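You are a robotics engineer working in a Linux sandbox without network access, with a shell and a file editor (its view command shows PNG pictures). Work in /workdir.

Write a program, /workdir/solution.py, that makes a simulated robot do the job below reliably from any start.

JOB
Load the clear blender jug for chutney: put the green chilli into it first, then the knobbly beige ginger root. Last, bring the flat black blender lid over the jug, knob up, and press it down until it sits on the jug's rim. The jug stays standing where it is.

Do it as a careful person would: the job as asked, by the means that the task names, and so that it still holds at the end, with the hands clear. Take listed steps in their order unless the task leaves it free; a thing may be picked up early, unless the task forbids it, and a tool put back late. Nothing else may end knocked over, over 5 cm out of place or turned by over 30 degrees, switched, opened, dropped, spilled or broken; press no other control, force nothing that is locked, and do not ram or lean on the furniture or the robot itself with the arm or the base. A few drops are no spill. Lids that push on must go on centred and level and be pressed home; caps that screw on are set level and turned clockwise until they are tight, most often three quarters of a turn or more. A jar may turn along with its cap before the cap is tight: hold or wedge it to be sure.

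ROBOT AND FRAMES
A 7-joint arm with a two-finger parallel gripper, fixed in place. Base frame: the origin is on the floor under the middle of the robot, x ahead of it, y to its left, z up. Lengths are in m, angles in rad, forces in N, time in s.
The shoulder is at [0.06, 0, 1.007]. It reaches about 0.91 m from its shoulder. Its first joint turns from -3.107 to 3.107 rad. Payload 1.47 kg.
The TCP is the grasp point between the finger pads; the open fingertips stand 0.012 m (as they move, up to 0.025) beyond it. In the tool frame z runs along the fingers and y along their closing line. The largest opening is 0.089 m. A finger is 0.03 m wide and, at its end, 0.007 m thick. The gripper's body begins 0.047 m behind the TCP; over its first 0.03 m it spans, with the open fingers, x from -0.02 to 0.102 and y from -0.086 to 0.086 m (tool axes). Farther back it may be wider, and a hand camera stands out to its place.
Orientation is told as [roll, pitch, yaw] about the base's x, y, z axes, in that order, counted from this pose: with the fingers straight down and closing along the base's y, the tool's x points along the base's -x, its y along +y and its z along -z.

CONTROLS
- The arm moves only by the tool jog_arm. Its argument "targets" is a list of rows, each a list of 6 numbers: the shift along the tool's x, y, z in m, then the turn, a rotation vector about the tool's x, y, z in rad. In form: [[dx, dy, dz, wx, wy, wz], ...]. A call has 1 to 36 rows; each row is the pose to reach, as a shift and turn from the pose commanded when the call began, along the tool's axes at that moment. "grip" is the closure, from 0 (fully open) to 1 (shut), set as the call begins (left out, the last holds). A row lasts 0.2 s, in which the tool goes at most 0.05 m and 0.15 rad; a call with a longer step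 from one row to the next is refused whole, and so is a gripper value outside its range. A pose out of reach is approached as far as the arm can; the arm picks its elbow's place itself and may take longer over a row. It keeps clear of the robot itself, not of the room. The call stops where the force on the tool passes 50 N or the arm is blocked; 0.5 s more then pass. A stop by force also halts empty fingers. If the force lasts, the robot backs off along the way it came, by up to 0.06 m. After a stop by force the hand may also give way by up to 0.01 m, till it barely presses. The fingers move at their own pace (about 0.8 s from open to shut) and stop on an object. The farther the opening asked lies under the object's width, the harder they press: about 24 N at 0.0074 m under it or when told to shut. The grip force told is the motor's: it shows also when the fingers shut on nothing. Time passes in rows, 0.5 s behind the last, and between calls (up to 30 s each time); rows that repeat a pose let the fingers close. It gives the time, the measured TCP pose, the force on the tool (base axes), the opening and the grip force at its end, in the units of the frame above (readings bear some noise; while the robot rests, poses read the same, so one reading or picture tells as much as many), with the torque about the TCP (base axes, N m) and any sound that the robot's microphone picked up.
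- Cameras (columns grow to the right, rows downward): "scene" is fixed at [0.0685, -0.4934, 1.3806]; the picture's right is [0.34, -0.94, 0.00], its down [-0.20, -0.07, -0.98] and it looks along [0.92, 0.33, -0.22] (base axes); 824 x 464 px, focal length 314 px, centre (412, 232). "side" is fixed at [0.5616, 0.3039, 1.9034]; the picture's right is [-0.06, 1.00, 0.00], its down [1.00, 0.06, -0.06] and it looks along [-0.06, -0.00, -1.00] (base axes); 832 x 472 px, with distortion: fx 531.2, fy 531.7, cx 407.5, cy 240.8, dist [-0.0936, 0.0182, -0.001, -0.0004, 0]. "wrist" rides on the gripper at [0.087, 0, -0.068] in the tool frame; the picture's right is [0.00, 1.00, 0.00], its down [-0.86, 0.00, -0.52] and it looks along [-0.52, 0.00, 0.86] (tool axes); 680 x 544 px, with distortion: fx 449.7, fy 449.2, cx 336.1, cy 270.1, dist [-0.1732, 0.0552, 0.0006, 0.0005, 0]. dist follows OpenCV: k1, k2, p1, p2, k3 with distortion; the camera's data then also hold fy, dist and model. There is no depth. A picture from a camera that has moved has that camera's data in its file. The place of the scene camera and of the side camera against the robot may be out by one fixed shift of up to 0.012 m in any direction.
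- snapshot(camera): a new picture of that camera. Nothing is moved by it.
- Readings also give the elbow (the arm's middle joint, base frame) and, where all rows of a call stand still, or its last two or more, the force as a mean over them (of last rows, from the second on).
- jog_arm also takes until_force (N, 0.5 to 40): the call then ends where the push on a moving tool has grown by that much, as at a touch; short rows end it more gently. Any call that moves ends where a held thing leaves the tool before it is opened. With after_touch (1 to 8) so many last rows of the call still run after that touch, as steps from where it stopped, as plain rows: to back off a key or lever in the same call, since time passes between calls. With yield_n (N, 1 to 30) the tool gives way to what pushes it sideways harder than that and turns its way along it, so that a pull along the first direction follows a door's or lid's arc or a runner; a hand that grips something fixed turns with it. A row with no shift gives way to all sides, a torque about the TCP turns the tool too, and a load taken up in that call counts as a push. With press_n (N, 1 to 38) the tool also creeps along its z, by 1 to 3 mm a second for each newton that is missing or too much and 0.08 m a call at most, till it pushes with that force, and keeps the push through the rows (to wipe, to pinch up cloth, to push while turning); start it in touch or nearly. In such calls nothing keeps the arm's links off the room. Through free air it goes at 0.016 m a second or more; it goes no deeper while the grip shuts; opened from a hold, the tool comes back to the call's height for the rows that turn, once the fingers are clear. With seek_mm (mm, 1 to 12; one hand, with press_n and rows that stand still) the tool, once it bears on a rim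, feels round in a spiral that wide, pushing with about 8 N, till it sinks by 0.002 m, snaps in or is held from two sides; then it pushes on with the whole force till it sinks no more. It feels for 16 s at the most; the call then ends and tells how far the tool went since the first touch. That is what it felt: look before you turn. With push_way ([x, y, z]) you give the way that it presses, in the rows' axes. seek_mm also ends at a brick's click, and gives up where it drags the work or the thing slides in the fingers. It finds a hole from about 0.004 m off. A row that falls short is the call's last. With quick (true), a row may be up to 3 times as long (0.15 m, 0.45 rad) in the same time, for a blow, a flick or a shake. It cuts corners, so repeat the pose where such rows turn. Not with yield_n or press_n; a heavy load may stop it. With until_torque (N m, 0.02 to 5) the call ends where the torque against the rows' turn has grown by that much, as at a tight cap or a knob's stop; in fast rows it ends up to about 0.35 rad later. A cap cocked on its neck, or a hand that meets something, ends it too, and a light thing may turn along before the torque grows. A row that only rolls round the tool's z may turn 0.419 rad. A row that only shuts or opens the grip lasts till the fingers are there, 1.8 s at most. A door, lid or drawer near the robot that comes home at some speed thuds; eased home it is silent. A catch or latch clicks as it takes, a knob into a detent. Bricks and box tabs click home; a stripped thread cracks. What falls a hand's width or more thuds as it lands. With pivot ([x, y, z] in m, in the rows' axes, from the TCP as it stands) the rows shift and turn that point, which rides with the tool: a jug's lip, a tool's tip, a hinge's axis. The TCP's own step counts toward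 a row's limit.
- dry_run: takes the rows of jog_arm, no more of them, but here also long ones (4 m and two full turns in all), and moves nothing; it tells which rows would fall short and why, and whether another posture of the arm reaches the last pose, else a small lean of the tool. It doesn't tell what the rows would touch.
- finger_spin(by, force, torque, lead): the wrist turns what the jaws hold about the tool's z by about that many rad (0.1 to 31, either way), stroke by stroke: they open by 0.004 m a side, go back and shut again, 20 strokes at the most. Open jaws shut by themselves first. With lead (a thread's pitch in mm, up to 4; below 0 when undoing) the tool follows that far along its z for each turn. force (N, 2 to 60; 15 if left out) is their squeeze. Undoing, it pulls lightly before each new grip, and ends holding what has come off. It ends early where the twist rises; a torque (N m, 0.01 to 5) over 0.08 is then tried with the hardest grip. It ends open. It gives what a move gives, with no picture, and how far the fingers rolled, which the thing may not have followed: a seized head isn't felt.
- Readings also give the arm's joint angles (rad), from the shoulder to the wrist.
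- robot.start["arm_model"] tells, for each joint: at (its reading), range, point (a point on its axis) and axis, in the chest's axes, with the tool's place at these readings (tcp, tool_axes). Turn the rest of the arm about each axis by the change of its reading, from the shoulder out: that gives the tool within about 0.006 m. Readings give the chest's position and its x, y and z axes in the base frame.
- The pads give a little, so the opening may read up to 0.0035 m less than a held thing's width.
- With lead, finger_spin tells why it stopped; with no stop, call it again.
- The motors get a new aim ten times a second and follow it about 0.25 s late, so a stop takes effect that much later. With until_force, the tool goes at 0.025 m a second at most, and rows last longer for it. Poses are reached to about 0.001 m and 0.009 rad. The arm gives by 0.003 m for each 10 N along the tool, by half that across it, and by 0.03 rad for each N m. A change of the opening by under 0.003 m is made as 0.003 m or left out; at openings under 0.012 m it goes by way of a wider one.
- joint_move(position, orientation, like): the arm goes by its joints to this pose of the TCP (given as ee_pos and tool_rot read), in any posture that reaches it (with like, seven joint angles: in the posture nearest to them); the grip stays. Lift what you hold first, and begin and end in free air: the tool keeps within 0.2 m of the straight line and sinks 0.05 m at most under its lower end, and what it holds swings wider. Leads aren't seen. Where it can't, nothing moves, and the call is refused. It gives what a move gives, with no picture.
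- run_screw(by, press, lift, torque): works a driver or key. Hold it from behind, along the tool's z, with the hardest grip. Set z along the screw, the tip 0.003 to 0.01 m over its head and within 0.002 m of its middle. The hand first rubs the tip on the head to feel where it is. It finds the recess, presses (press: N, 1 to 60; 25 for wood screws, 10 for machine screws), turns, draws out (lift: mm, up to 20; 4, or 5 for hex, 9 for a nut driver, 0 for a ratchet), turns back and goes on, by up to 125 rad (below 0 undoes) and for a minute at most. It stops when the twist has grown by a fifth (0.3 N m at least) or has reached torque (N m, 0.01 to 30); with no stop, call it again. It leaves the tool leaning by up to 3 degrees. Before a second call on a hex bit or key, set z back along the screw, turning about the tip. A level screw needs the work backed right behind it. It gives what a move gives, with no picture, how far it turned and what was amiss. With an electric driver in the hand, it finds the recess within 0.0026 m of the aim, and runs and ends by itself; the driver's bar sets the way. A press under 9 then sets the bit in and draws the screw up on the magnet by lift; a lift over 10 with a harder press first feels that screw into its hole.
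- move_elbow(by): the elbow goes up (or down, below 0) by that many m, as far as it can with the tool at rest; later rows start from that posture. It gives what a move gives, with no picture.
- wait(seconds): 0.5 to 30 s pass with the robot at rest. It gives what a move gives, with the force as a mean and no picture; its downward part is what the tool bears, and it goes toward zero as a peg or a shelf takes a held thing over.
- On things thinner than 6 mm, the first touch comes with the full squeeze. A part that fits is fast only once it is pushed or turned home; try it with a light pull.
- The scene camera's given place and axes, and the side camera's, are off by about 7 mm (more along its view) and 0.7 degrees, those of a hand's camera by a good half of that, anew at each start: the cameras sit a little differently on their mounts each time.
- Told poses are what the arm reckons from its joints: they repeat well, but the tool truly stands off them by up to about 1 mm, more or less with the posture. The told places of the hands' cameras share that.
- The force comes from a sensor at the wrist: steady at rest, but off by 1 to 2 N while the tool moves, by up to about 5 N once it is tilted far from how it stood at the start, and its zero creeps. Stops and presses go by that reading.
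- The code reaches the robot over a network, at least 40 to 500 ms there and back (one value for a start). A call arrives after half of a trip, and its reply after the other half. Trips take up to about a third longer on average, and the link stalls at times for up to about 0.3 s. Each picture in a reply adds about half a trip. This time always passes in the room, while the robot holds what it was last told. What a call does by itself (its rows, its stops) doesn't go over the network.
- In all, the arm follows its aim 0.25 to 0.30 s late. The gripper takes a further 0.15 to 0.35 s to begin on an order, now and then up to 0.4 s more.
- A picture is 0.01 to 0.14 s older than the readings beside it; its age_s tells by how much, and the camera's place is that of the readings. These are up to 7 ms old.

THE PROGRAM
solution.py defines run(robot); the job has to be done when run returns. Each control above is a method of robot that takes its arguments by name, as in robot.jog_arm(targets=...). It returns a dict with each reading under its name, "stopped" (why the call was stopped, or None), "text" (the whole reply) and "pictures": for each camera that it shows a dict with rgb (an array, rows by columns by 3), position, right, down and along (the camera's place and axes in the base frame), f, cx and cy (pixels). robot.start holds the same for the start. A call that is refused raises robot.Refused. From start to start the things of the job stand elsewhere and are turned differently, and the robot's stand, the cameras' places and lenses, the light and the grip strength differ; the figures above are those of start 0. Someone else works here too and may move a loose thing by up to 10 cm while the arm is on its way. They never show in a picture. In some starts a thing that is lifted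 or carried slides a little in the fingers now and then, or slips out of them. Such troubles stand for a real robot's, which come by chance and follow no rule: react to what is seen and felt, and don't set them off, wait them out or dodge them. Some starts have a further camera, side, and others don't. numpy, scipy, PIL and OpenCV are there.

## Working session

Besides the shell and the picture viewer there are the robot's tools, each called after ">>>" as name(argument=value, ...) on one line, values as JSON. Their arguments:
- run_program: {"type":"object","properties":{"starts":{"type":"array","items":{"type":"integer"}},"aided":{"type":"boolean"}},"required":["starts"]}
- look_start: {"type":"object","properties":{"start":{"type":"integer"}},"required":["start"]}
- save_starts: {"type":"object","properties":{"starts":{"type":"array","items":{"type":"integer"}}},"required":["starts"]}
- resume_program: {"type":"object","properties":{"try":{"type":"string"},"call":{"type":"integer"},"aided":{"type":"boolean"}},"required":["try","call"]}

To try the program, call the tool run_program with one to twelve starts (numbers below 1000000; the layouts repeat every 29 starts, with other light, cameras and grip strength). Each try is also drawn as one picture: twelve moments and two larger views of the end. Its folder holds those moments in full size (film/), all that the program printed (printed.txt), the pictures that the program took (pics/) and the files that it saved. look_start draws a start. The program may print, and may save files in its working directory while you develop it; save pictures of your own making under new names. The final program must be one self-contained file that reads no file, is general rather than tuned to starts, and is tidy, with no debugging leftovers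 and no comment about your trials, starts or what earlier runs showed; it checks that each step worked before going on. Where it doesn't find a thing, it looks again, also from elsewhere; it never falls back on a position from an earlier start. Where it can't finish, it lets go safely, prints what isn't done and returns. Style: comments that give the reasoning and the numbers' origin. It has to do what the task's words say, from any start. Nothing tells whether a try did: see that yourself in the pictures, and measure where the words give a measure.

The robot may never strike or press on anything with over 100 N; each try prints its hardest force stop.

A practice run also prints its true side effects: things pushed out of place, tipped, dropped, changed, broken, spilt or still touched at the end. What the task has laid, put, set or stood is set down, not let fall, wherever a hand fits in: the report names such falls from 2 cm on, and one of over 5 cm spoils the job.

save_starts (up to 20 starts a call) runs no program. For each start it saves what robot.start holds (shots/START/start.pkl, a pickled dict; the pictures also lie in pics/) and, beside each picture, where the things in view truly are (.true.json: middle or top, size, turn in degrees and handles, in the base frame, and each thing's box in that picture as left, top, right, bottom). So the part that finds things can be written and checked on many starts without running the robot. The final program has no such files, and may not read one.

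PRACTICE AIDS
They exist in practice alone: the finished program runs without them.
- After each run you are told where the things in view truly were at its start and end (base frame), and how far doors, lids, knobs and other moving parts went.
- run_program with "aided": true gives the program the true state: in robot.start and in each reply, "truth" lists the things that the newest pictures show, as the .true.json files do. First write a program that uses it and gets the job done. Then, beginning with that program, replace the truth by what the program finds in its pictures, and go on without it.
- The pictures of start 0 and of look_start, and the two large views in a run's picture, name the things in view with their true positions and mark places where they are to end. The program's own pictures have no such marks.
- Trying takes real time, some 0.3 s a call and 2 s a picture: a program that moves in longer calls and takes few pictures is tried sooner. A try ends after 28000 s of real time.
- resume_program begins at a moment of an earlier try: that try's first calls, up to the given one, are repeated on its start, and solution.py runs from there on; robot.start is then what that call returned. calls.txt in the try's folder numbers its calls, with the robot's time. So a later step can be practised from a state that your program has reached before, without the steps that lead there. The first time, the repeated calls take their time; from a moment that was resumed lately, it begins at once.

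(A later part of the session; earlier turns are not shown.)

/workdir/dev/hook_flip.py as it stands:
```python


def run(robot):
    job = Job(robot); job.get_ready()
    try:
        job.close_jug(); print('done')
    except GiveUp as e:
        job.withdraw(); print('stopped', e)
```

```bash
cd /workdir && for d in runs/072*; do echo == $d; sed -n '/SETUP spot/,$p' $d/log.txt | grep '>>>' | cut -c1-110; done; cat dev/core.py dev/hook_flip.py dev/wrap.py > solution.py
```

```text
== runs/072_start136
>>> SETUP spot [0.54788011 0.13525087 0.80062785] 0.1916540994405267
>>> SETUP the fingers didn't close on the upturned lid's edge
>>> SETUP a move was stopped: stopped in row 5: the held thing left the tool; the commanded pose is now the me
>>> SETUP the fingers didn't close on the upturned lid's edge
>>> SETUP a move was stopped: stopped in row 17: the held thing left the tool; the commanded pose is now the m
>>> SETUP over
>>> the lid sits on the jug's rim
>>> done
== runs/072_start147
>>> SETUP spot [0.59429412 0.26415637 0.80078514] 0.1551606484715576
>>> SETUP the arm fell short of a pose
>>> SETUP over
>>> the lid lay upside down and had to be turned over
>>> the lid sits on the jug's rim
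>>> done
== runs/072_start148
>>> SETUP spot [0.5146919  0.19593445 0.80038864] 0.1908076332925735
>>> SETUP the fingers didn't close on the upturned lid's edge
>>> SETUP the fingers didn't close on the upturned lid's edge
>>> SETUP over
>>> the lid lay upside down and had to be turned over
>>> the lid sits on the jug's rim
>>> done
== runs/072_start152
>>> SETUP spot [0.56908974 0.15669708 0.8006058 ] 0.2037113714940752
>>> SETUP a move was stopped: stopped in row 3: the held thing left the tool; the commanded pose is now the me
>>> SETUP spot [0.6117159  0.15930557 0.8006058 ] 0.2047534127738532
>>> SETUP over
>>> the lid lay upside down and had to be turned over
>>> a move was stopped: stopped in row 5: the held thing left the tool; the commanded pose is now the measured
>>> the lid sits on the jug's rim
>>> done
```

>>> resume_program(try="060_start157", call=89, aided=true)

```text
start 157: the program ran to its end; ended at 339 s after 62 calls; force stops 0; side effects: none; picture: runs/073_start157/film.png
truly, at the start (base frame, m): chilli middle [0.319, 0.393, 0.81], turned 127.0 degrees; blender jug middle [0.555, 0.379, 0.903], turned -45.0 degrees; ginger root middle [0.259, 0.675, 0.814], turned -93.0 degrees; blender lid middle [0.644, 0.106, 0.819], turned 171.0 degrees
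truly, at the end (base frame, m): chilli middle [0.549, 0.392, 0.854], turned 12.0 degrees; blender jug middle [0.555, 0.379, 0.903], turned -45.0 degrees; ginger root middle [0.521, 0.385, 0.856], turned -56.0 degrees; blender lid middle [0.537, 0.396, 1.012], turned -95.0 degrees; tongs middle [0.735, 0.347, 0.815], turned -42.0 degrees; oil spoon middle [0.718, 0.435, 0.807], turned 127.0 degrees; right burner knob middle [0.574, 0.611, 0.881], turned to 0.0 degrees (shut 0.0, open 170.0)
truly, parts that move: right burner knob turns from 0 (shut) to 170 (open) degrees: 0 at the start, 0 to 0 on the way, 0 at the end; right pot cupboard door turns from 0 (shut) to 108 (open) degrees: 0 at the start, 0 to 0 on the way, 0 at the end; top right drawers drawer slides from 0 (shut) to 475 (open) mm: 0 at the start, 0 to 0 on the way, 0 at the end
done
```

```bash
cd /workdir && cp dev/core_v12.py solution.py; grep '>>>' runs/073_start157/log.txt | cut -c1-110
```

```text
>>> the lid lay upside down and had to be turned over
>>> the lid sits on the jug's rim
>>> done
```

```bash
cd /workdir && md5sum solution.py dev/core_v12.py dev/core.py && wc -l dev/core.py && python -m py_compile dev/core.py && awk 'length>115' dev/core.py | wc -l && grep -n -i -E "DEV|trial|start [0-9]|run [0-9]|earlier run|truth|open\(|pickle|imwrite" dev/core.py | head -20; tail -60 dev/core.py
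```

```text
73f4aee5527e6c0539d6d5496a6a97ab  solution.py
73f4aee5527e6c0539d6d5496a6a97ab  dev/core_v12.py
df7393a92db1bb7d17f0fd27958458a3  dev/core.py
1858 dev/core.py
0
                self.let_go()
        raise GiveUp("the lid couldn't be seated on the jug")

    # ---- Mending --------------------------------------------------------------------------------

    def let_go(self):
        """Set a load down where it was taken from, or note where it fell."""
        arm = self.arm
        arm.rest()
        if self.load is None:
            return
        pose, above, gap = self.taken_at
        try:
            if arm.holds():
                self.go(above)
                arm.feel(moved(pose, -0.004 * UP))
                arm.set_gap(gap)
                arm.follow([above])
        except Setback as setback:
            print(setback)
            arm.rest()
        if arm.holds():
            raise GiveUp("the %s can't be put back" % self.load_name)
        self.load, self.places[self.load_name] = None, np.r_[arm.pose[:2], self.top]
        arm.set_gap(gap)                        # or the robot would stop the next move for the loss, too

    def withdraw(self):
        """Leave off: set a load down, open the hand and raise it over everything."""
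        arm = self.arm
        try:
            try:
                self.let_go()
            except GiveUp:                      # it can't go back, so it goes onto what is under it
                arm.feel(moved(arm.pose, UP * (self.top - arm.pose[2])))
                arm.set_gap(arm.gap + 0.016)
                self.load = None
            if self.top is not None:
                self.go(self.lifted(arm.pose))
                self.clear_sight()
        except (Setback, self.robot.Refused) as trouble:
            print(trouble)

    def near_jug(self, name):
        """Whether the thing left the fingers near enough to the jug to have landed in it or on it."""
        return name not in self.places or np.linalg.norm((self.places[name] - self.jug)[:2]) < 0.15


def run(robot):
    job = Job(robot)
    todo = ["put the chilli into the jug", "put the ginger into the jug", "press the lid onto the jug"]
    try:
        job.get_ready()
        for name in FOODS:
            job.put_in(name)
            todo.pop(0)
        job.close_jug()
        print("done: the chilli and the ginger are in the jug and its lid is on")
    except Exception as trouble:                # whatever it is, the hand must not stay on a thing
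        job.withdraw()
        print("stopped, because %s; not done: %s" % (trouble, ", ".join(todo)))
```

```bash
cd /workdir && cp dev/core.py dev/core_v13.py && cp dev/core_v13.py solution.py && md5sum solution.py
```

```text
df7393a92db1bb7d17f0fd27958458a3  solution.py
```

>>> run_program(starts=[158,159,160,161,162,163,164,165,166,167], aided=false)

```text
start 158: the program ran to its end; ended at 252 s after 136 calls; force stops 0; side effects: none; picture: runs/074_start158/film.png
truly, at the start (base frame, m): chilli middle [0.711, 0.275, 0.81], turned -33.0 degrees; blender jug middle [0.555, 0.379, 0.903], turned -45.0 degrees; ginger root middle [0.224, 0.663, 0.814], turned 170.0 degrees; blender lid middle [0.68, 0.089, 0.819], turned 68.0 degrees
truly, at the end (base frame, m): chilli middle [0.547, 0.396, 0.852], turned 2.0 degrees; blender jug middle [0.555, 0.379, 0.903], turned -45.0 degrees; ginger root middle [0.522, 0.406, 0.851], turned 46.0 degrees; blender lid middle [0.537, 0.396, 1.012], turned 100.0 degrees; tongs middle [0.735, 0.347, 0.815], turned -42.0 degrees; oil spoon middle [0.718, 0.435, 0.807], turned 127.0 degrees; right burner knob middle [0.574, 0.611, 0.881], turned to 0.0 degrees (shut 0.0, open 170.0)
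truly, parts that move: right burner knob turns from 0 (shut) to 170 (open) degrees: 0 at the start, 0 to 0 on the way, 0 at the end; spice rack drawer slides from 0 (shut) to 70 (open) mm: 0 at the start, 0 to 0 on the way, 0 at the end; top right drawers drawer slides from 0 (shut) to 475 (open) mm: 0 at the start, 0 to 0 on the way, 0 at the end; middle burner knob turns from 0 (shut) to 170 (open) degrees: 0 at the start, 0 to 0 on the way, 0 at the end; left burner knob turns from 0 (shut) to 170 (open) degrees: 0 at the start, 0 to 0 on the way, 0 at the end; left pot cupboard door turns from 0 (shut) to 108 (open) degrees: 0 at the start, 0 to 0 on the way, 0 at the end; second right drawers drawer slides from 0 (shut) to 475 (open) mm: 0 at the start, 0 to 0 on the way, 0 at the end; right pot cupboard door turns from 0 (shut) to 108 (open) degrees: 0 at the start, 0 to 0 on the way, 0 at the end
the chilli is in the jug
the ginger isn't where it was
a move was stopped: stopped in row 7: the held thing left the tool; the commanded pose is now the measured one
a move was stopped: stopped in row 13: the held thing left the tool; the commanded pose is now the measured one
the ginger is in the jug
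the lid sits on the jug's rim
done: the chilli and the ginger are in the jug and its lid is on

start 159: the program ran to its end; ended at 184 s after 92 calls; force stops 0; side effects: none; picture: runs/074_start159/film.png
truly, at the start (base frame, m): chilli middle [0.544, 0.245, 0.81], turned -13.0 degrees; blender jug middle [0.467, 0.476, 0.903], turned 144.0 degrees; ginger root middle [0.169, 0.521, 0.814], turned -45.0 degrees; blender lid middle [0.67, 0.074, 0.819], turned 41.0 degrees
truly, at the end (base frame, m): chilli middle [0.503, 0.451, 0.852], turned 29.0 degrees; blender jug middle [0.467, 0.476, 0.903], turned 144.0 degrees; ginger root middle [0.481, 0.47, 0.848], turned -147.0 degrees; blender lid middle [0.487, 0.461, 1.012], turned 81.0 degrees; right burner knob middle [0.574, 0.611, 0.881], turned to 0.0 degrees (shut 0.0, open 170.0); tongs middle [0.735, 0.347, 0.815], turned -42.0 degrees; oil spoon middle [0.718, 0.435, 0.807], turned 127.0 degrees
truly, parts that move: right burner knob turns from 0 (shut) to 170 (open) degrees: 0 at the start, 0 to 0 on the way, 0 at the end; right pot cupboard door turns from 0 (shut) to 108 (open) degrees: 0 at the start, 0 to 0 on the way, 0 at the end; middle burner knob turns from 0 (shut) to 170 (open) degrees: 0 at the start, 0 to 0 on the way, 0 at the end; left burner knob turns from 0 (shut) to 170 (open) degrees: 0 at the start, 0 to 0 on the way, 0 at the end; left pot cupboard door turns from 0 (shut) to 108 (open) degrees: 0 at the start, 0 to 0 on the way, 0 at the end; top right drawers drawer slides from 0 (shut) to 475 (open) mm: 0 at the start, 0 to 0 on the way, 0 at the end; second right drawers drawer slides from 0 (shut) to 475 (open) mm: 0 at the start, 0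 to 0 on the way, 0 at the end
the chilli is in the jug
the ginger is in the jug
the lid sits on the jug's rim
done: the chilli and the ginger are in the jug and its lid is on

start 160: the program ran to its end; ended at 217 s after 131 calls; force stops 0; side effects: none; picture: runs/074_start160/film.png
truly, at the start (base frame, m): chilli middle [0.558, 0.237, 0.81], turned 141.0 degrees; blender jug middle [0.626, 0.308, 0.903], turned -45.0 degrees; ginger root middle [0.377, 0.503, 0.814], turned -86.0 degrees; blender lid middle [0.725, 0.069, 0.819], turned -9.0 degrees
truly, at the end (base frame, m): chilli middle [0.62, 0.318, 0.85], turned -165.0 degrees; blender jug middle [0.626, 0.308, 0.903], turned -45.0 degrees; ginger root middle [0.601, 0.337, 0.85], turned -150.0 degrees; blender lid middle [0.607, 0.325, 1.012], turned 16.0 degrees; tongs middle [0.806, 0.276, 0.815], turned -42.0 degrees; oil spoon middle [0.788, 0.364, 0.807], turned 127.0 degrees; right burner knob middle [0.645, 0.54, 0.881], turned to 0.0 degrees (shut 0.0, open 170.0)
truly, parts that move: right burner knob turns from 0 (shut) to 170 (open) degrees: 0 at the start, 0 to 0 on the way, 0 at the end; middle burner knob turns from 0 (shut) to 170 (open) degrees: 0 at the start, 0 to 0 on the way, 0 at the end; right pot cupboard door turns from 0 (shut) to 108 (open) degrees: 0 at the start, 0 to 0 on the way, 0 at the end; left pot cupboard door turns from 0 (shut) to 108 (open) degrees: 0 at the start, 0 to 0 on the way, 0 at the end; left burner knob turns from 0 (shut) to 170 (open) degrees: 0 at the start, 0 to 0 on the way, 0 at the end; top right drawers drawer slides from 0 (shut) to 475 (open) mm: 0 at the start, 0 to 0 on the way, 0 at the end; second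 right drawers drawer slides from 0 (shut) to 475 (open) mm: 0 at the start, 0 to 0 on the way, 0 at the end
the chilli has to be taken anew, by a better hold
the chilli is in the jug
the ginger is in the jug
a move was stopped: stopped in row 3: the held thing left the tool; the commanded pose is now the measured one
the lid sits on the jug's rim
done: the chilli and the ginger are in the jug and its lid is on

start 161: the program ran to its end; ended at 182 s after 106 calls; force stops 0; side effects: none; picture: runs/074_start161/film.png
truly, at the start (base frame, m): chilli middle [0.424, 0.215, 0.81], turned 0.0 degrees; blender jug middle [0.555, 0.308, 0.903], turned -45.0 degrees; ginger root middle [0.241, 0.448, 0.814], turned -35.0 degrees; blender lid middle [0.673, 0.092, 0.819], turned -60.0 degrees
truly, at the end (base frame, m): chilli middle [0.548, 0.325, 0.854], turned 13.0 degrees; blender jug middle [0.555, 0.308, 0.903], turned -45.0 degrees; ginger root middle [0.529, 0.34, 0.852], turned -143.0 degrees; blender lid middle [0.536, 0.324, 1.012], turned -21.0 degrees; tongs middle [0.735, 0.276, 0.815], turned -42.0 degrees; oil spoon middle [0.718, 0.364, 0.807], turned 127.0 degrees; right burner knob middle [0.575, 0.54, 0.881], turned to 0.0 degrees (shut 0.0, open 170.0)
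truly, parts that move: right burner knob turns from 0 (shut) to 170 (open) degrees: 0 at the start, 0 to 0 on the way, 0 at the end; middle burner knob turns from 0 (shut) to 170 (open) degrees: 0 at the start, 0 to 0 on the way, 0 at the end; right pot cupboard door turns from 0 (shut) to 108 (open) degrees: 0 at the start, 0 to 0 on the way, 0 at the end; left pot cupboard door turns from 0 (shut) to 108 (open) degrees: 0 at the start, 0 to 0 on the way, 0 at the end; left burner knob turns from 0 (shut) to 170 (open) degrees: 0 at the start, 0 to 0 on the way, 0 at the end; top right drawers drawer slides from 0 (shut) to 475 (open) mm: 0 at the start, 0 to 0 on the way, 0 at the end; kitchen scale tare button slides from 0 (shut) to 2 (open) mm: -0 at the start, -0 to -0 on the way, -0 at the end; spice rack drawer slides from 0 (shut) to 70 (open) mm: 0 at the start, 0 to 0 on the way, 0 at the end
the chilli is in the jug
the ginger is in the jug
a move was stopped: stopped in row 9: the held thing left the tool; the commanded pose is now the measured one
the lid sits on the jug's rim
done: the chilli and the ginger are in the jug and its lid is on

start 162: the program ran to its end; ended at 180 s after 94 calls; force stops 0; side effects: none; picture: runs/074_start162/film.png
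truly, at the start (base frame, m): chilli middle [0.611, 0.32, 0.81], turned 40.0 degrees; blender jug middle [0.482, 0.442, 0.903], turned -134.0 degrees; ginger root middle [0.363, 0.531, 0.814], turned 160.0 degrees; blender lid middle [0.685, 0.093, 0.819], turned -67.0 degrees
truly, at the end (base frame, m): chilli middle [0.501, 0.48, 0.855], turned 25.0 degrees; blender jug middle [0.482, 0.442, 0.903], turned -134.0 degrees; ginger root middle [0.479, 0.465, 0.853], turned 64.0 degrees; blender lid middle [0.498, 0.461, 1.012], turned -29.0 degrees; right burner knob middle [0.574, 0.611, 0.881], turned to 0.0 degrees (shut 0.0, open 170.0); tongs middle [0.735, 0.347, 0.815], turned -42.0 degrees; oil spoon middle [0.718, 0.435, 0.807], turned 127.0 degrees
truly, parts that move: right burner knob turns from 0 (shut) to 170 (open) degrees: 0 at the start, 0 to 0 on the way, 0 at the end; top right drawers drawer slides from 0 (shut) to 475 (open) mm: 0 at the start, 0 to 0 on the way, 0 at the end; kitchen scale tare button slides from 0 (shut) to 2 (open) mm: -0 at the start, -0 to -0 on the way, -0 at the end
the chilli is in the jug
the ginger is in the jug
the lid sits on the jug's rim
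done: the chilli and the ginger are in the jug and its lid is on

start 163: the program ran to its end; ended at 163 s after 89 calls; force stops 0; side effects: none; picture: runs/074_start163/film.png
truly, at the start (base frame, m): chilli middle [0.404, 0.336, 0.81], turned -14.0 degrees; blender jug middle [0.626, 0.308, 0.903], turned -45.0 degrees; ginger root middle [0.465, 0.436, 0.814], turned -119.0 degrees; blender lid middle [0.73, 0.119, 0.819], turned -51.0 degrees
truly, at the end (base frame, m): chilli middle [0.617, 0.319, 0.854], turned -2.0 degrees; blender jug middle [0.626, 0.308, 0.903], turned -45.0 degrees; ginger root middle [0.603, 0.341, 0.85], turned -159.0 degrees; blender lid middle [0.609, 0.326, 1.012], turned -31.0 degrees; tongs middle [0.806, 0.276, 0.815], turned -42.0 degrees; oil spoon middle [0.788, 0.364, 0.807], turned 127.0 degrees; right burner knob middle [0.645, 0.54, 0.881], turned to 0.0 degrees (shut 0.0, open 170.0)
truly, parts that move: right burner knob turns from 0 (shut) to 170 (open) degrees: 0 at the start, 0 to 0 on the way, 0 at the end; middle burner knob turns from 0 (shut) to 170 (open) degrees: 0 at the start, 0 to 0 on the way, 0 at the end; left pot cupboard door turns from 0 (shut) to 108 (open) degrees: 0 at the start, 0 to 0 on the way, 0 at the end; top right drawers drawer slides from 0 (shut) to 475 (open) mm: 0 at the start, 0 to 0 on the way, 0 at the end; spice rack drawer slides from 0 (shut) to 70 (open) mm: 0 at the start, 0 to 0 on the way, 0 at the end; right pot cupboard door turns from 0 (shut) to 108 (open) degrees: 0 at the start, 0 to 0 on the way, 0 at the end
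the chilli is in the jug
the ginger is in the jug
the lid sits on the jug's rim
done: the chilli and the ginger are in the jug and its lid is on

start 164: the program ran to its end; ended at 236 s after 122 calls; force stops 0; side effects: none; picture: runs/074_start164/film.png
truly, at the start (base frame, m): chilli middle [0.497, 0.242, 0.81], turned -125.0 degrees; blender jug middle [0.371, 0.378, 0.903], turned -13.0 degrees; ginger root middle [0.18, 0.449, 0.814], turned -106.0 degrees; blender lid middle [0.704, 0.006, 0.819], turned 64.0 degrees
truly, at the end (base frame, m): chilli middle [0.36, 0.356, 0.859], turned -176.0 degrees; blender jug middle [0.371, 0.378, 0.903], turned -13.0 degrees; ginger root middle [0.339, 0.386, 0.849], turned -124.0 degrees; blender lid middle [0.347, 0.384, 1.012], turned 122.0 degrees; right burner knob middle [0.575, 0.54, 0.881], turned to 0.0 degrees (shut 0.0, open 170.0)
truly, parts that move: right burner knob turns from 0 (shut) to 170 (open) degrees: 0 at the start, 0 to 0 on the way, 0 at the end; middle burner knob turns from 0 (shut) to 170 (open) degrees: 0 at the start, 0 to 0 on the way, 0 at the end; top right drawers drawer slides from 0 (shut) to 475 (open) mm: 0 at the start, 0 to 0 on the way, 0 at the end; kitchen scale tare button slides from 0 (shut) to 2 (open) mm: -0 at the start, -0 to -0 on the way, -0 at the end
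the chilli is in the jug
a move was stopped: stopped in row 7: the held thing left the tool; the commanded pose is now the measured one
the ginger is in the jug
a move was stopped: stopped in row 3: the held thing left the tool; the commanded pose is now the measured one
the lid sits on the jug's rim
done: the chilli and the ginger are in the jug and its lid is on

start 165: the program ran to its end; ended at 185 s after 90 calls; force stops 0; side effects: none; picture: runs/074_start165/film.png
truly, at the start (base frame, m): chilli middle [0.486, 0.14, 0.81], turned 158.0 degrees; blender jug middle [0.555, 0.308, 0.903], turned -45.0 degrees; ginger root middle [0.407, 0.441, 0.814], turned 72.0 degrees; blender lid middle [0.676, -0.028, 0.819], turned 46.0 degrees
truly, at the end (base frame, m): chilli middle [0.544, 0.338, 0.852], turned -167.0 degrees; blender jug middle [0.555, 0.308, 0.903], turned -45.0 degrees; ginger root middle [0.531, 0.323, 0.856], turned 25.0 degrees; blender lid middle [0.536, 0.325, 1.012], turned 83.0 degrees; tongs middle [0.735, 0.276, 0.815], turned -42.0 degrees; oil spoon middle [0.718, 0.364, 0.807], turned 127.0 degrees; right burner knob middle [0.574, 0.54, 0.881], turned to 0.0 degrees (shut 0.0, open 170.0)
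truly, parts that move: right burner knob turns from 0 (shut) to 170 (open) degrees: 0 at the start, 0 to 0 on the way, 0 at the end; middle burner knob turns from 0 (shut) to 170 (open) degrees: 0 at the start, 0 to 0 on the way, 0 at the end; right pot cupboard door turns from 0 (shut) to 108 (open) degrees: 0 at the start, 0 to 0 on the way, 0 at the end; left pot cupboard door turns from 0 (shut) to 108 (open) degrees: 0 at the start, 0 to 0 on the way, 0 at the end; top right drawers drawer slides from 0 (shut) to 475 (open) mm: 0 at the start, 0 to 0 on the way, 0 at the end; second right drawers drawer slides from 0 (shut) to 475 (open) mm: 0 at the start, 0 to 0 on the way, 0 at the end
the chilli is in the jug
the ginger is in the jug
the lid sits on the jug's rim
done: the chilli and the ginger are in the jug and its lid is on

start 166: the program ran to its end; ended at 171 s after 101 calls; force stops 0; side effects: none; picture: runs/074_start166/film.png
truly, at the start (base frame, m): chilli middle [0.418, 0.293, 0.81], turned -86.0 degrees; blender jug middle [0.424, 0.475, 0.903], turned 134.0 degrees; ginger root middle [0.238, 0.467, 0.814], turned -18.0 degrees; blender lid middle [0.679, 0.102, 0.819], turned -86.0 degrees
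truly, at the end (base frame, m): chilli middle [0.447, 0.465, 0.851], turned 30.0 degrees; blender jug middle [0.424, 0.475, 0.903], turned 134.0 degrees; ginger root middle [0.449, 0.44, 0.852], turned 19.0 degrees; blender lid middle [0.443, 0.458, 1.012], turned -55.0 degrees; right burner knob middle [0.61, 0.575, 0.881], turned to 0.0 degrees (shut 0.0, open 170.0)
truly, parts that move: right burner knob turns from 0 (shut) to 170 (open) degrees: 0 at the start, 0 to 0 on the way, 0 at the end; middle burner knob turns from 0 (shut) to 170 (open) degrees: 0 at the start, 0 to 0 on the way, 0 at the end; left pot cupboard door turns from 0 (shut) to 108 (open) degrees: 0 at the start, 0 to 0 on the way, 0 at the end; right pot cupboard door turns from 0 (shut) to 108 (open) degrees: 0 at the start, 0 to 0 on the way, 0 at the end; left burner knob turns from 0 (shut) to 170 (open) degrees: 0 at the start, 0 to 0 on the way, 0 at the end; top right drawers drawer slides from 0 (shut) to 475 (open) mm: 0 at the start, 0 to 0 on the way, 0 at the end
the chilli is in the jug
the ginger is in the jug
the lid isn't where it was
the lid sits on the jug's rim
done: the chilli and the ginger are in the jug and its lid is on

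start 167: the program ran to its end; ended at 175 s after 96 calls; force stops 0; side effects: none; picture: runs/074_start167/film.png
truly, at the start (base frame, m): chilli middle [0.462, 0.29, 0.81], turned 165.0 degrees; blender jug middle [0.555, 0.379, 0.903], turned -45.0 degrees; ginger root middle [0.3, 0.407, 0.814], turned 175.0 degrees; blender lid middle [0.668, 0.101, 0.819], turned -16.0 degrees
truly, at the end (base frame, m): chilli middle [0.547, 0.409, 0.852], turned -178.0 degrees; blender jug middle [0.555, 0.379, 0.903], turned -45.0 degrees; ginger root middle [0.532, 0.395, 0.856], turned -147.0 degrees; blender lid middle [0.537, 0.396, 1.012], turned 37.0 degrees; tongs middle [0.735, 0.347, 0.815], turned -42.0 degrees; oil spoon middle [0.718, 0.435, 0.807], turned 127.0 degrees; right burner knob middle [0.574, 0.611, 0.881], turned to 0.0 degrees (shut 0.0, open 170.0); paprika jar middle [0.944, 0.386, 1.045], turned -135.0 degrees
truly, parts that move: right burner knob turns from 0 (shut) to 170 (open) degrees: 0 at the start, 0 to 0 on the way, 0 at the end; right pot cupboard door turns from 0 (shut) to 108 (open) degrees: 0 at the start, 0 to 0 on the way, 0 at the end; left pot cupboard door turns from 0 (shut) to 108 (open) degrees: 0 at the start, 0 to 0 on the way, 0 at the end; top right drawers drawer slides from 0 (shut) to 475 (open) mm: 0 at the start, 0 to 0 on the way, 0 at the end; second right drawers drawer slides from 0 (shut) to 475 (open) mm: 0 at the start, 0 to 0 on the way, 0 at the end
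the chilli is in the jug
the ginger is in the jug
the lid isn't where it was
the lid sits on the jug's rim
done: the chilli and the ginger are in the jug and its lid is on
```

View /workdir/runs/074_start158/film.png

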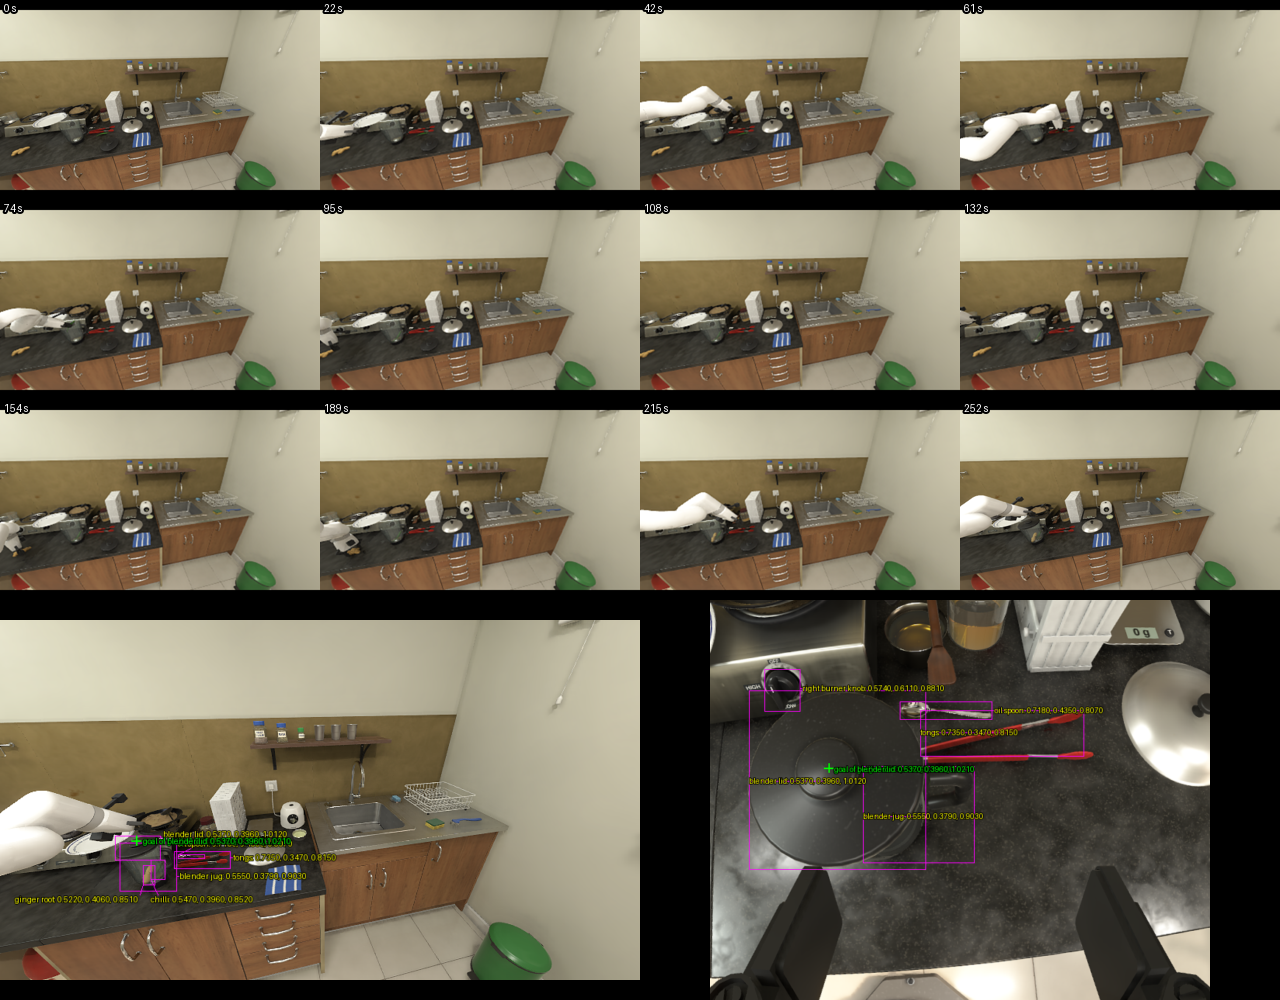

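>>> run_program(starts=[168,169,170,171,172,173,174,175,176], aided=false)

```text
start 168: the program ran to its end; ended at 194 s after 90 calls; force stops 0; side effects: none; picture: runs/075_start168/film.png
truly, at the start (base frame, m): chilli middle [0.53, 0.272, 0.81], turned -25.0 degrees; blender jug middle [0.388, 0.43, 0.903], turned -100.0 degrees; ginger root middle [0.165, 0.523, 0.814], turned -31.0 degrees; blender lid middle [0.687, 0.07, 0.819], turned -36.0 degrees
truly, at the end (base frame, m): chilli middle [0.4, 0.461, 0.852], turned 28.0 degrees; blender jug middle [0.388, 0.43, 0.903], turned -100.0 degrees; ginger root middle [0.384, 0.453, 0.857], turned -137.0 degrees; blender lid middle [0.391, 0.454, 1.012], turned 12.0 degrees; right burner knob middle [0.61, 0.575, 0.881], turned to 0.0 degrees (shut 0.0, open 170.0)
truly, parts that move: right burner knob turns from 0 (shut) to 170 (open) degrees: 0 at the start, 0 to 0 on the way, 0 at the end; middle burner knob turns from 0 (shut) to 170 (open) degrees: 0 at the start, 0 to 0 on the way, 0 at the end; left burner knob turns from 0 (shut) to 170 (open) degrees: 0 at the start, 0 to 0 on the way, 0 at the end; left pot cupboard door turns from 0 (shut) to 108 (open) degrees: 0 at the start, 0 to 0 on the way, 0 at the end
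the chilli is in the jug
the ginger is in the jug
the lid sits on the jug's rim
done: the chilli and the ginger are in the jug and its lid is on

start 169: the program ran to its end; ended at 261 s after 142 calls; force stops 0; side effects: none; picture: runs/075_start169/film.png
truly, at the start (base frame, m): chilli middle [0.31, 0.376, 0.809], turned 92.0 degrees; blender jug middle [0.516, 0.323, 0.903], turned -5.0 degrees; ginger root middle [0.371, 0.609, 0.814], turned 68.0 degrees; blender lid middle [0.65, 0.131, 0.819], turned -139.0 degrees
truly, at the end (base frame, m): chilli middle [0.502, 0.32, 0.854], turned 12.0 degrees; blender jug middle [0.516, 0.323, 0.903], turned -5.0 degrees; ginger root middle [0.47, 0.329, 0.859], turned -131.0 degrees; blender lid middle [0.49, 0.324, 1.012], turned -121.0 degrees
truly, parts that move: right burner knob turns from 0 (shut) to 170 (open) degrees: 0 at the start, 0 to 0 on the way, 0 at the end; left burner knob turns from 0 (shut) to 170 (open) degrees: 0 at the start, 0 to 0 on the way, 0 at the end; middle burner knob turns from 0 (shut) to 170 (open) degrees: 0 at the start, 0 to 0 on the way, 0 at the end; top right drawers drawer slides from 0 (shut) to 475 (open) mm: 0 at the start, 0 to 0 on the way, 0 at the end
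the chilli is in the jug
a move was stopped: stopped in row 15: the held thing left the tool; the commanded pose is now the measured one
a move was stopped: stopped in row 3: the held thing left the tool; the commanded pose is now the measured one
the ginger isn't where it was
the ginger is in the jug
a move was stopped: stopped in row 3: the held thing left the tool; the commanded pose is now the measured one
the lid sits on the jug's rim
done: the chilli and the ginger are in the jug and its lid is on

start 170: the program ran to its end; ended at 159 s after 86 calls; force stops 0; side effects: none; picture: runs/075_start170/film.png
truly, at the start (base frame, m): chilli middle [0.369, 0.252, 0.81], turned 157.0 degrees; blender jug middle [0.495, 0.324, 0.903], turned -50.0 degrees; ginger root middle [0.208, 0.434, 0.814], turned 11.0 degrees; blender lid middle [0.657, 0.038, 0.819], turned 74.0 degrees
truly, at the end (base frame, m): chilli middle [0.484, 0.326, 0.851], turned 165.0 degrees; blender jug middle [0.495, 0.324, 0.903], turned -50.0 degrees; ginger root middle [0.469, 0.352, 0.85], turned 22.0 degrees; blender lid middle [0.479, 0.344, 1.012], turned 109.0 degrees; tongs middle [0.735, 0.276, 0.815], turned -42.0 degrees; right burner knob middle [0.574, 0.54, 0.881], turned to 0.0 degrees (shut 0.0, open 170.0)
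truly, parts that move: right burner knob turns from 0 (shut) to 170 (open) degrees: 0 at the start, 0 to 0 on the way, 0 at the end; middle burner knob turns from 0 (shut) to 170 (open) degrees: 0 at the start, 0 to 0 on the way, 0 at the end; left pot cupboard door turns from 0 (shut) to 108 (open) degrees: 0 at the start, 0 to 0 on the way, 0 at the end; right pot cupboard door turns from 0 (shut) to 108 (open) degrees: 0 at the start, 0 to 0 on the way, 0 at the end; left burner knob turns from 0 (shut) to 170 (open) degrees: 0 at the start, 0 to 0 on the way, 0 at the end; top right drawers drawer slides from 0 (shut) to 475 (open) mm: 0 at the start, 0 to 0 on the way, 0 at the end; second right drawers drawer slides from 0 (shut) to 475 (open) mm: 0 at the start, 0 to 0 on the way, 0 at the end
the chilli is in the jug
the ginger is in the jug
the lid sits on the jug's rim
done: the chilli and the ginger are in the jug and its lid is on

start 171: the program ran to its end; ended at 203 s after 120 calls; force stops 0; side effects: none; picture: runs/075_start171/film.png
truly, at the start (base frame, m): chilli middle [0.372, 0.265, 0.81], turned 156.0 degrees; blender jug middle [0.519, 0.323, 0.903], turned -44.0 degrees; ginger root middle [0.228, 0.561, 0.814], turned 84.0 degrees; blender lid middle [0.678, 0.015, 0.819], turned 93.0 degrees
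truly, at the end (base frame, m): chilli middle [0.505, 0.357, 0.851], turned -158.0 degrees; blender jug middle [0.519, 0.323, 0.903], turned -44.0 degrees; ginger root middle [0.506, 0.332, 0.855], turned 50.0 degrees; blender lid middle [0.5, 0.34, 1.012], turned 113.0 degrees; tongs middle [0.735, 0.276, 0.815], turned -42.0 degrees; right burner knob middle [0.574, 0.54, 0.881], turned to 0.0 degrees (shut 0.0, open 170.0); oil spoon middle [0.718, 0.364, 0.807], turned 127.0 degrees
truly, parts that move: right burner knob turns from 0 (shut) to 170 (open) degrees: 0 at the start, 0 to 0 on the way, 0 at the end; middle burner knob turns from 0 (shut) to 170 (open) degrees: 0 at the start, 0 to 0 on the way, 0 at the end; left pot cupboard door turns from 0 (shut) to 108 (open) degrees: 0 at the start, 0 to 0 on the way, 0 at the end; right pot cupboard door turns from 0 (shut) to 108 (open) degrees: 0 at the start, 0 to 0 on the way, 0 at the end; left burner knob turns from 0 (shut) to 170 (open) degrees: 0 at the start, 0 to 0 on the way, 0 at the end; top right drawers drawer slides from 0 (shut) to 475 (open) mm: 0 at the start, 0 to 0 on the way, 0 at the end; second right drawers drawer slides from 0 (shut) to 475 (open) mm: 0 at the start, 0 to 0 on the way, 0 at the end; kitchen scale tare button slides from 0 (shut) to 2 (open) mm: -0 at the start, -0 to -0 on the way, -0 at the end
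a move was stopped: stopped in row 21: the held thing left the tool; the commanded pose is now the measured one
the chilli is in the jug
a move was stopped: stopped in row 6: the held thing left the tool; the commanded pose is now the measured one
the ginger is in the jug
a move was stopped: stopped in row 8: the held thing left the tool; the commanded pose is now the measured one
the lid sits on the jug's rim
done: the chilli and the ginger are in the jug and its lid is on

start 172: the program ran to its end; ended at 227 s after 142 calls; force stops 0; side effects: none; picture: runs/075_start172/film.png
truly, at the start (base frame, m): chilli middle [0.501, 0.146, 0.81], turned -136.0 degrees; blender jug middle [0.555, 0.308, 0.903], turned -45.0 degrees; ginger root middle [0.409, 0.395, 0.814], turned 16.0 degrees; blender lid middle [0.672, 0.062, 0.819], turned 34.0 degrees
truly, at the end (base frame, m): chilli middle [0.554, 0.344, 0.856], turned 162.0 degrees; blender jug middle [0.555, 0.308, 0.903], turned -45.0 degrees; ginger root middle [0.522, 0.321, 0.846], turned -55.0 degrees; blender lid middle [0.538, 0.326, 1.012], turned 47.0 degrees; tongs middle [0.735, 0.276, 0.815], turned -42.0 degrees; oil spoon middle [0.718, 0.364, 0.807], turned 127.0 degrees; right burner knob middle [0.574, 0.54, 0.881], turned to 0.0 degrees (shut 0.0, open 170.0)
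truly, parts that move: right burner knob turns from 0 (shut) to 170 (open) degrees: 0 at the start, 0 to 0 on the way, 0 at the end; middle burner knob turns from 0 (shut) to 170 (open) degrees: 0 at the start, 0 to 0 on the way, 0 at the end; right pot cupboard door turns from 0 (shut) to 108 (open) degrees: 0 at the start, 0 to 0 on the way, 0 at the end; left pot cupboard door turns from 0 (shut) to 108 (open) degrees: 0 at the start, 0 to 0 on the way, 0 at the end; top right drawers drawer slides from 0 (shut) to 475 (open) mm: 0 at the start, 0 to 0 on the way, 0 at the end; second right drawers drawer slides from 0 (shut) to 475 (open) mm: 0 at the start, 0 to 0 on the way, 0 at the end; kitchen scale tare button slides from 0 (shut) to 2 (open) mm: -0 at the start, -0 to -0 on the way, -0 at the end; spice rack drawer slides from 0 (shut) to 70 (open) mm: 0 at the start, 0 to 0 on the way, 0 at the end
the chilli is in the jug
a move was stopped: stopped in row 3: the held thing left the tool; the commanded pose is now the measured one
the ginger is in the jug
a move was stopped: stopped in row 3: the held thing left the tool; the commanded pose is now the measured one
a move was stopped: stopped in row 8: the held thing left the tool; the commanded pose is now the measured one
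the jug may have been moved
the lid sits on the jug's rim
done: the chilli and the ginger are in the jug and its lid is on

start 173: the program ran to its end; ended at 266 s after 133 calls; force stops 0; side effects: none; picture: runs/075_start173/film.png
truly, at the start (base frame, m): chilli middle [0.762, 0.163, 0.81], turned 145.0 degrees; blender jug middle [0.59, 0.272, 0.903], turned -45.0 degrees; ginger root middle [0.368, 0.464, 0.814], turned 115.0 degrees; blender lid middle [0.735, -0.033, 0.819], turned 5.0 degrees
truly, at the end (base frame, m): chilli middle [0.565, 0.318, 0.857], turned -143.0 degrees; blender jug middle [0.59, 0.272, 0.903], turned -45.0 degrees; ginger root middle [0.579, 0.286, 0.849], turned 28.0 degrees; blender lid middle [0.572, 0.289, 1.012], turned 38.0 degrees; tongs middle [0.776, 0.25, 0.815], turned -38.0 degrees; oil spoon middle [0.753, 0.329, 0.807], turned 127.0 degrees; right burner knob middle [0.61, 0.505, 0.881], turned to 0.0 degrees (shut 0.0, open 170.0)
truly, parts that move: right burner knob turns from 0 (shut) to 170 (open) degrees: 0 at the start, 0 to 0 on the way, 0 at the end; middle burner knob turns from 0 (shut) to 170 (open) degrees: 0 at the start, 0 to 0 on the way, 0 at the end; spice rack drawer slides from 0 (shut) to 70 (open) mm: 0 at the start, 0 to 0 on the way, 0 at the end; top right drawers drawer slides from 0 (shut) to 475 (open) mm: 0 at the start, 0 to 0 on the way, 0 at the end; left burner knob turns from 0 (shut) to 170 (open) degrees: 0 at the start, 0 to 0 on the way, 0 at the end; left pot cupboard door turns from 0 (shut) to 108 (open) degrees: 0 at the start, 0 to 0 on the way, 0 at the end; second right drawers drawer slides from 0 (shut) to 475 (open) mm: 0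 at the start, 0 to 0 on the way, 0 at the end; kitchen scale tare button slides from 0 (shut) to 2 (open) mm: -0 at the start, -0 to -0 on the way, -0 at the end
the fingers didn't come down on both sides of the chilli
the fingers didn't come down on both sides of the chilli
the chilli is in the jug
the ginger is in the jug
the lid sits on the jug's rim
done: the chilli and the ginger are in the jug and its lid is on

start 174: the program ran to its end; ended at 170 s after 84 calls; force stops 0; side effects: none; picture: runs/075_start174/film.png
truly, at the start (base frame, m): chilli middle [0.745, 0.221, 0.81], turned -31.0 degrees; blender jug middle [0.626, 0.378, 0.903], turned -45.0 degrees; ginger root middle [0.441, 0.494, 0.814], turned 120.0 degrees; blender lid middle [0.651, 0.136, 0.819], turned 133.0 degrees
truly, at the end (base frame, m): chilli middle [0.616, 0.394, 0.854], turned -25.0 degrees; blender jug middle [0.626, 0.378, 0.903], turned -45.0 degrees; ginger root middle [0.592, 0.411, 0.857], turned 40.0 degrees; blender lid middle [0.607, 0.396, 1.012], turned 159.0 degrees; tongs middle [0.806, 0.346, 0.815], turned -42.0 degrees; oil spoon middle [0.788, 0.435, 0.807], turned 127.0 degrees; right burner knob middle [0.645, 0.611, 0.881], turned to 0.0 degrees (shut 0.0, open 170.0)
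truly, parts that move: right burner knob turns from 0 (shut) to 170 (open) degrees: 0 at the start, 0 to 0 on the way, 0 at the end; top right drawers drawer slides from 0 (shut) to 475 (open) mm: 0 at the start, 0 to 0 on the way, 0 at the end; right pot cupboard door turns from 0 (shut) to 108 (open) degrees: 0 at the start, 0 to 0 on the way, 0 at the end; middle burner knob turns from 0 (shut) to 170 (open) degrees: 0 at the start, 0 to 0 on the way, 0 at the end; left pot cupboard door turns from 0 (shut) to 108 (open) degrees: 0 at the start, 0 to 0 on the way, 0 at the end
a move was stopped: stopped in row 17: the held thing left the tool; the commanded pose is now the measured one
the chilli is in the jug
the ginger is in the jug
the lid sits on the jug's rim
done: the chilli and the ginger are in the jug and its lid is on

start 175: the program ran to its end; ended at 185 s after 100 calls; force stops 0; side effects: none; picture: runs/075_start175/film.png
truly, at the start (base frame, m): chilli middle [0.471, 0.412, 0.81], turned 110.0 degrees; blender jug middle [0.626, 0.308, 0.903], turned -45.0 degrees; ginger root middle [0.209, 0.479, 0.814], turned -54.0 degrees; blender lid middle [0.74, 0.07, 0.819], turned 136.0 degrees
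truly, at the end (base frame, m): chilli middle [0.617, 0.331, 0.852], turned 6.0 degrees; blender jug middle [0.626, 0.308, 0.903], turned -45.0 degrees; ginger root middle [0.601, 0.323, 0.857], turned 30.0 degrees; blender lid middle [0.609, 0.327, 1.012], turned 161.0 degrees; tongs middle [0.806, 0.276, 0.815], turned -42.0 degrees; oil spoon middle [0.788, 0.364, 0.807], turned 127.0 degrees; right burner knob middle [0.645, 0.54, 0.881], turned to 0.0 degrees (shut 0.0, open 170.0)
truly, parts that move: right burner knob turns from 0 (shut) to 170 (open) degrees: 0 at the start, 0 to 0 on the way, 0 at the end; middle burner knob turns from 0 (shut) to 170 (open) degrees: 0 at the start, 0 to 0 on the way, 0 at the end; left pot cupboard door turns from 0 (shut) to 108 (open) degrees: 0 at the start, 0 to 0 on the way, 0 at the end; left burner knob turns from 0 (shut) to 170 (open) degrees: 0 at the start, 0 to 0 on the way, 0 at the end; top right drawers drawer slides from 0 (shut) to 475 (open) mm: 0 at the start, 0 to 0 on the way, 0 at the end; kitchen scale tare button slides from 0 (shut) to 2 (open) mm: -0 at the start, -0 to -0 on the way, -0 at the end; second right drawers drawer slides from 0 (shut) to 475 (open) mm: 0 at the start, 0 to 0 on the way, 0 at the end; right pot cupboard door turns from 0 (shut) to 108 (open) degrees: 0 at the start, 0 to 0 on the way, 0 at the end
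the chilli is in the jug
the ginger isn't where it was
the ginger is in the jug
the lid sits on the jug's rim
done: the chilli and the ginger are in the jug and its lid is on

start 176: the program ran to its end; ended at 174 s after 103 calls; force stops 0; side effects: none; picture: runs/075_start176/film.png
truly, at the start (base frame, m): chilli middle [0.565, 0.205, 0.81], turned -151.0 degrees; blender jug middle [0.563, 0.395, 0.903], turned -47.0 degrees; ginger root middle [0.3, 0.508, 0.814], turned -71.0 degrees; blender lid middle [0.713, 0.142, 0.819], turned -160.0 degrees
truly, at the end (base frame, m): chilli middle [0.551, 0.404, 0.851], turned 152.0 degrees; blender jug middle [0.563, 0.395, 0.903], turned -47.0 degrees; ginger root middle [0.531, 0.428, 0.858], turned -133.0 degrees; blender lid middle [0.547, 0.414, 1.012], turned -132.0 degrees; tongs middle [0.806, 0.347, 0.815], turned -42.0 degrees; right burner knob middle [0.645, 0.611, 0.881], turned to 0.0 degrees (shut 0.0, open 170.0)
truly, parts that move: right burner knob turns from 0 (shut) to 170 (open) degrees: 0 at the start, 0 to 0 on the way, 0 at the end; right pot cupboard door turns from 0 (shut) to 108 (open) degrees: 0 at the start, 0 to 0 on the way, 0 at the end; middle burner knob turns from 0 (shut) to 170 (open) degrees: 0 at the start, 0 to 0 on the way, 0 at the end; left burner knob turns from 0 (shut) to 170 (open) degrees: 0 at the start, 0 to 0 on the way, 0 at the end; left pot cupboard door turns from 0 (shut) to 108 (open) degrees: 0 at the start, 0 to 0 on the way, 0 at the end; top right drawers drawer slides from 0 (shut) to 475 (open) mm: 0 at the start, 0 to 0 on the way, 0 at the end; second right drawers drawer slides from 0 (shut) to 475 (open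) mm: 0 at the start, 0 to 0 on the way, 0 at the end
the chilli is in the jug
a move was stopped: stopped in row 15: the held thing left the tool; the commanded pose is now the measured one
the ginger is in the jug
the lid sits on the jug's rim
done: the chilli and the ginger are in the jug and its lid is on
```

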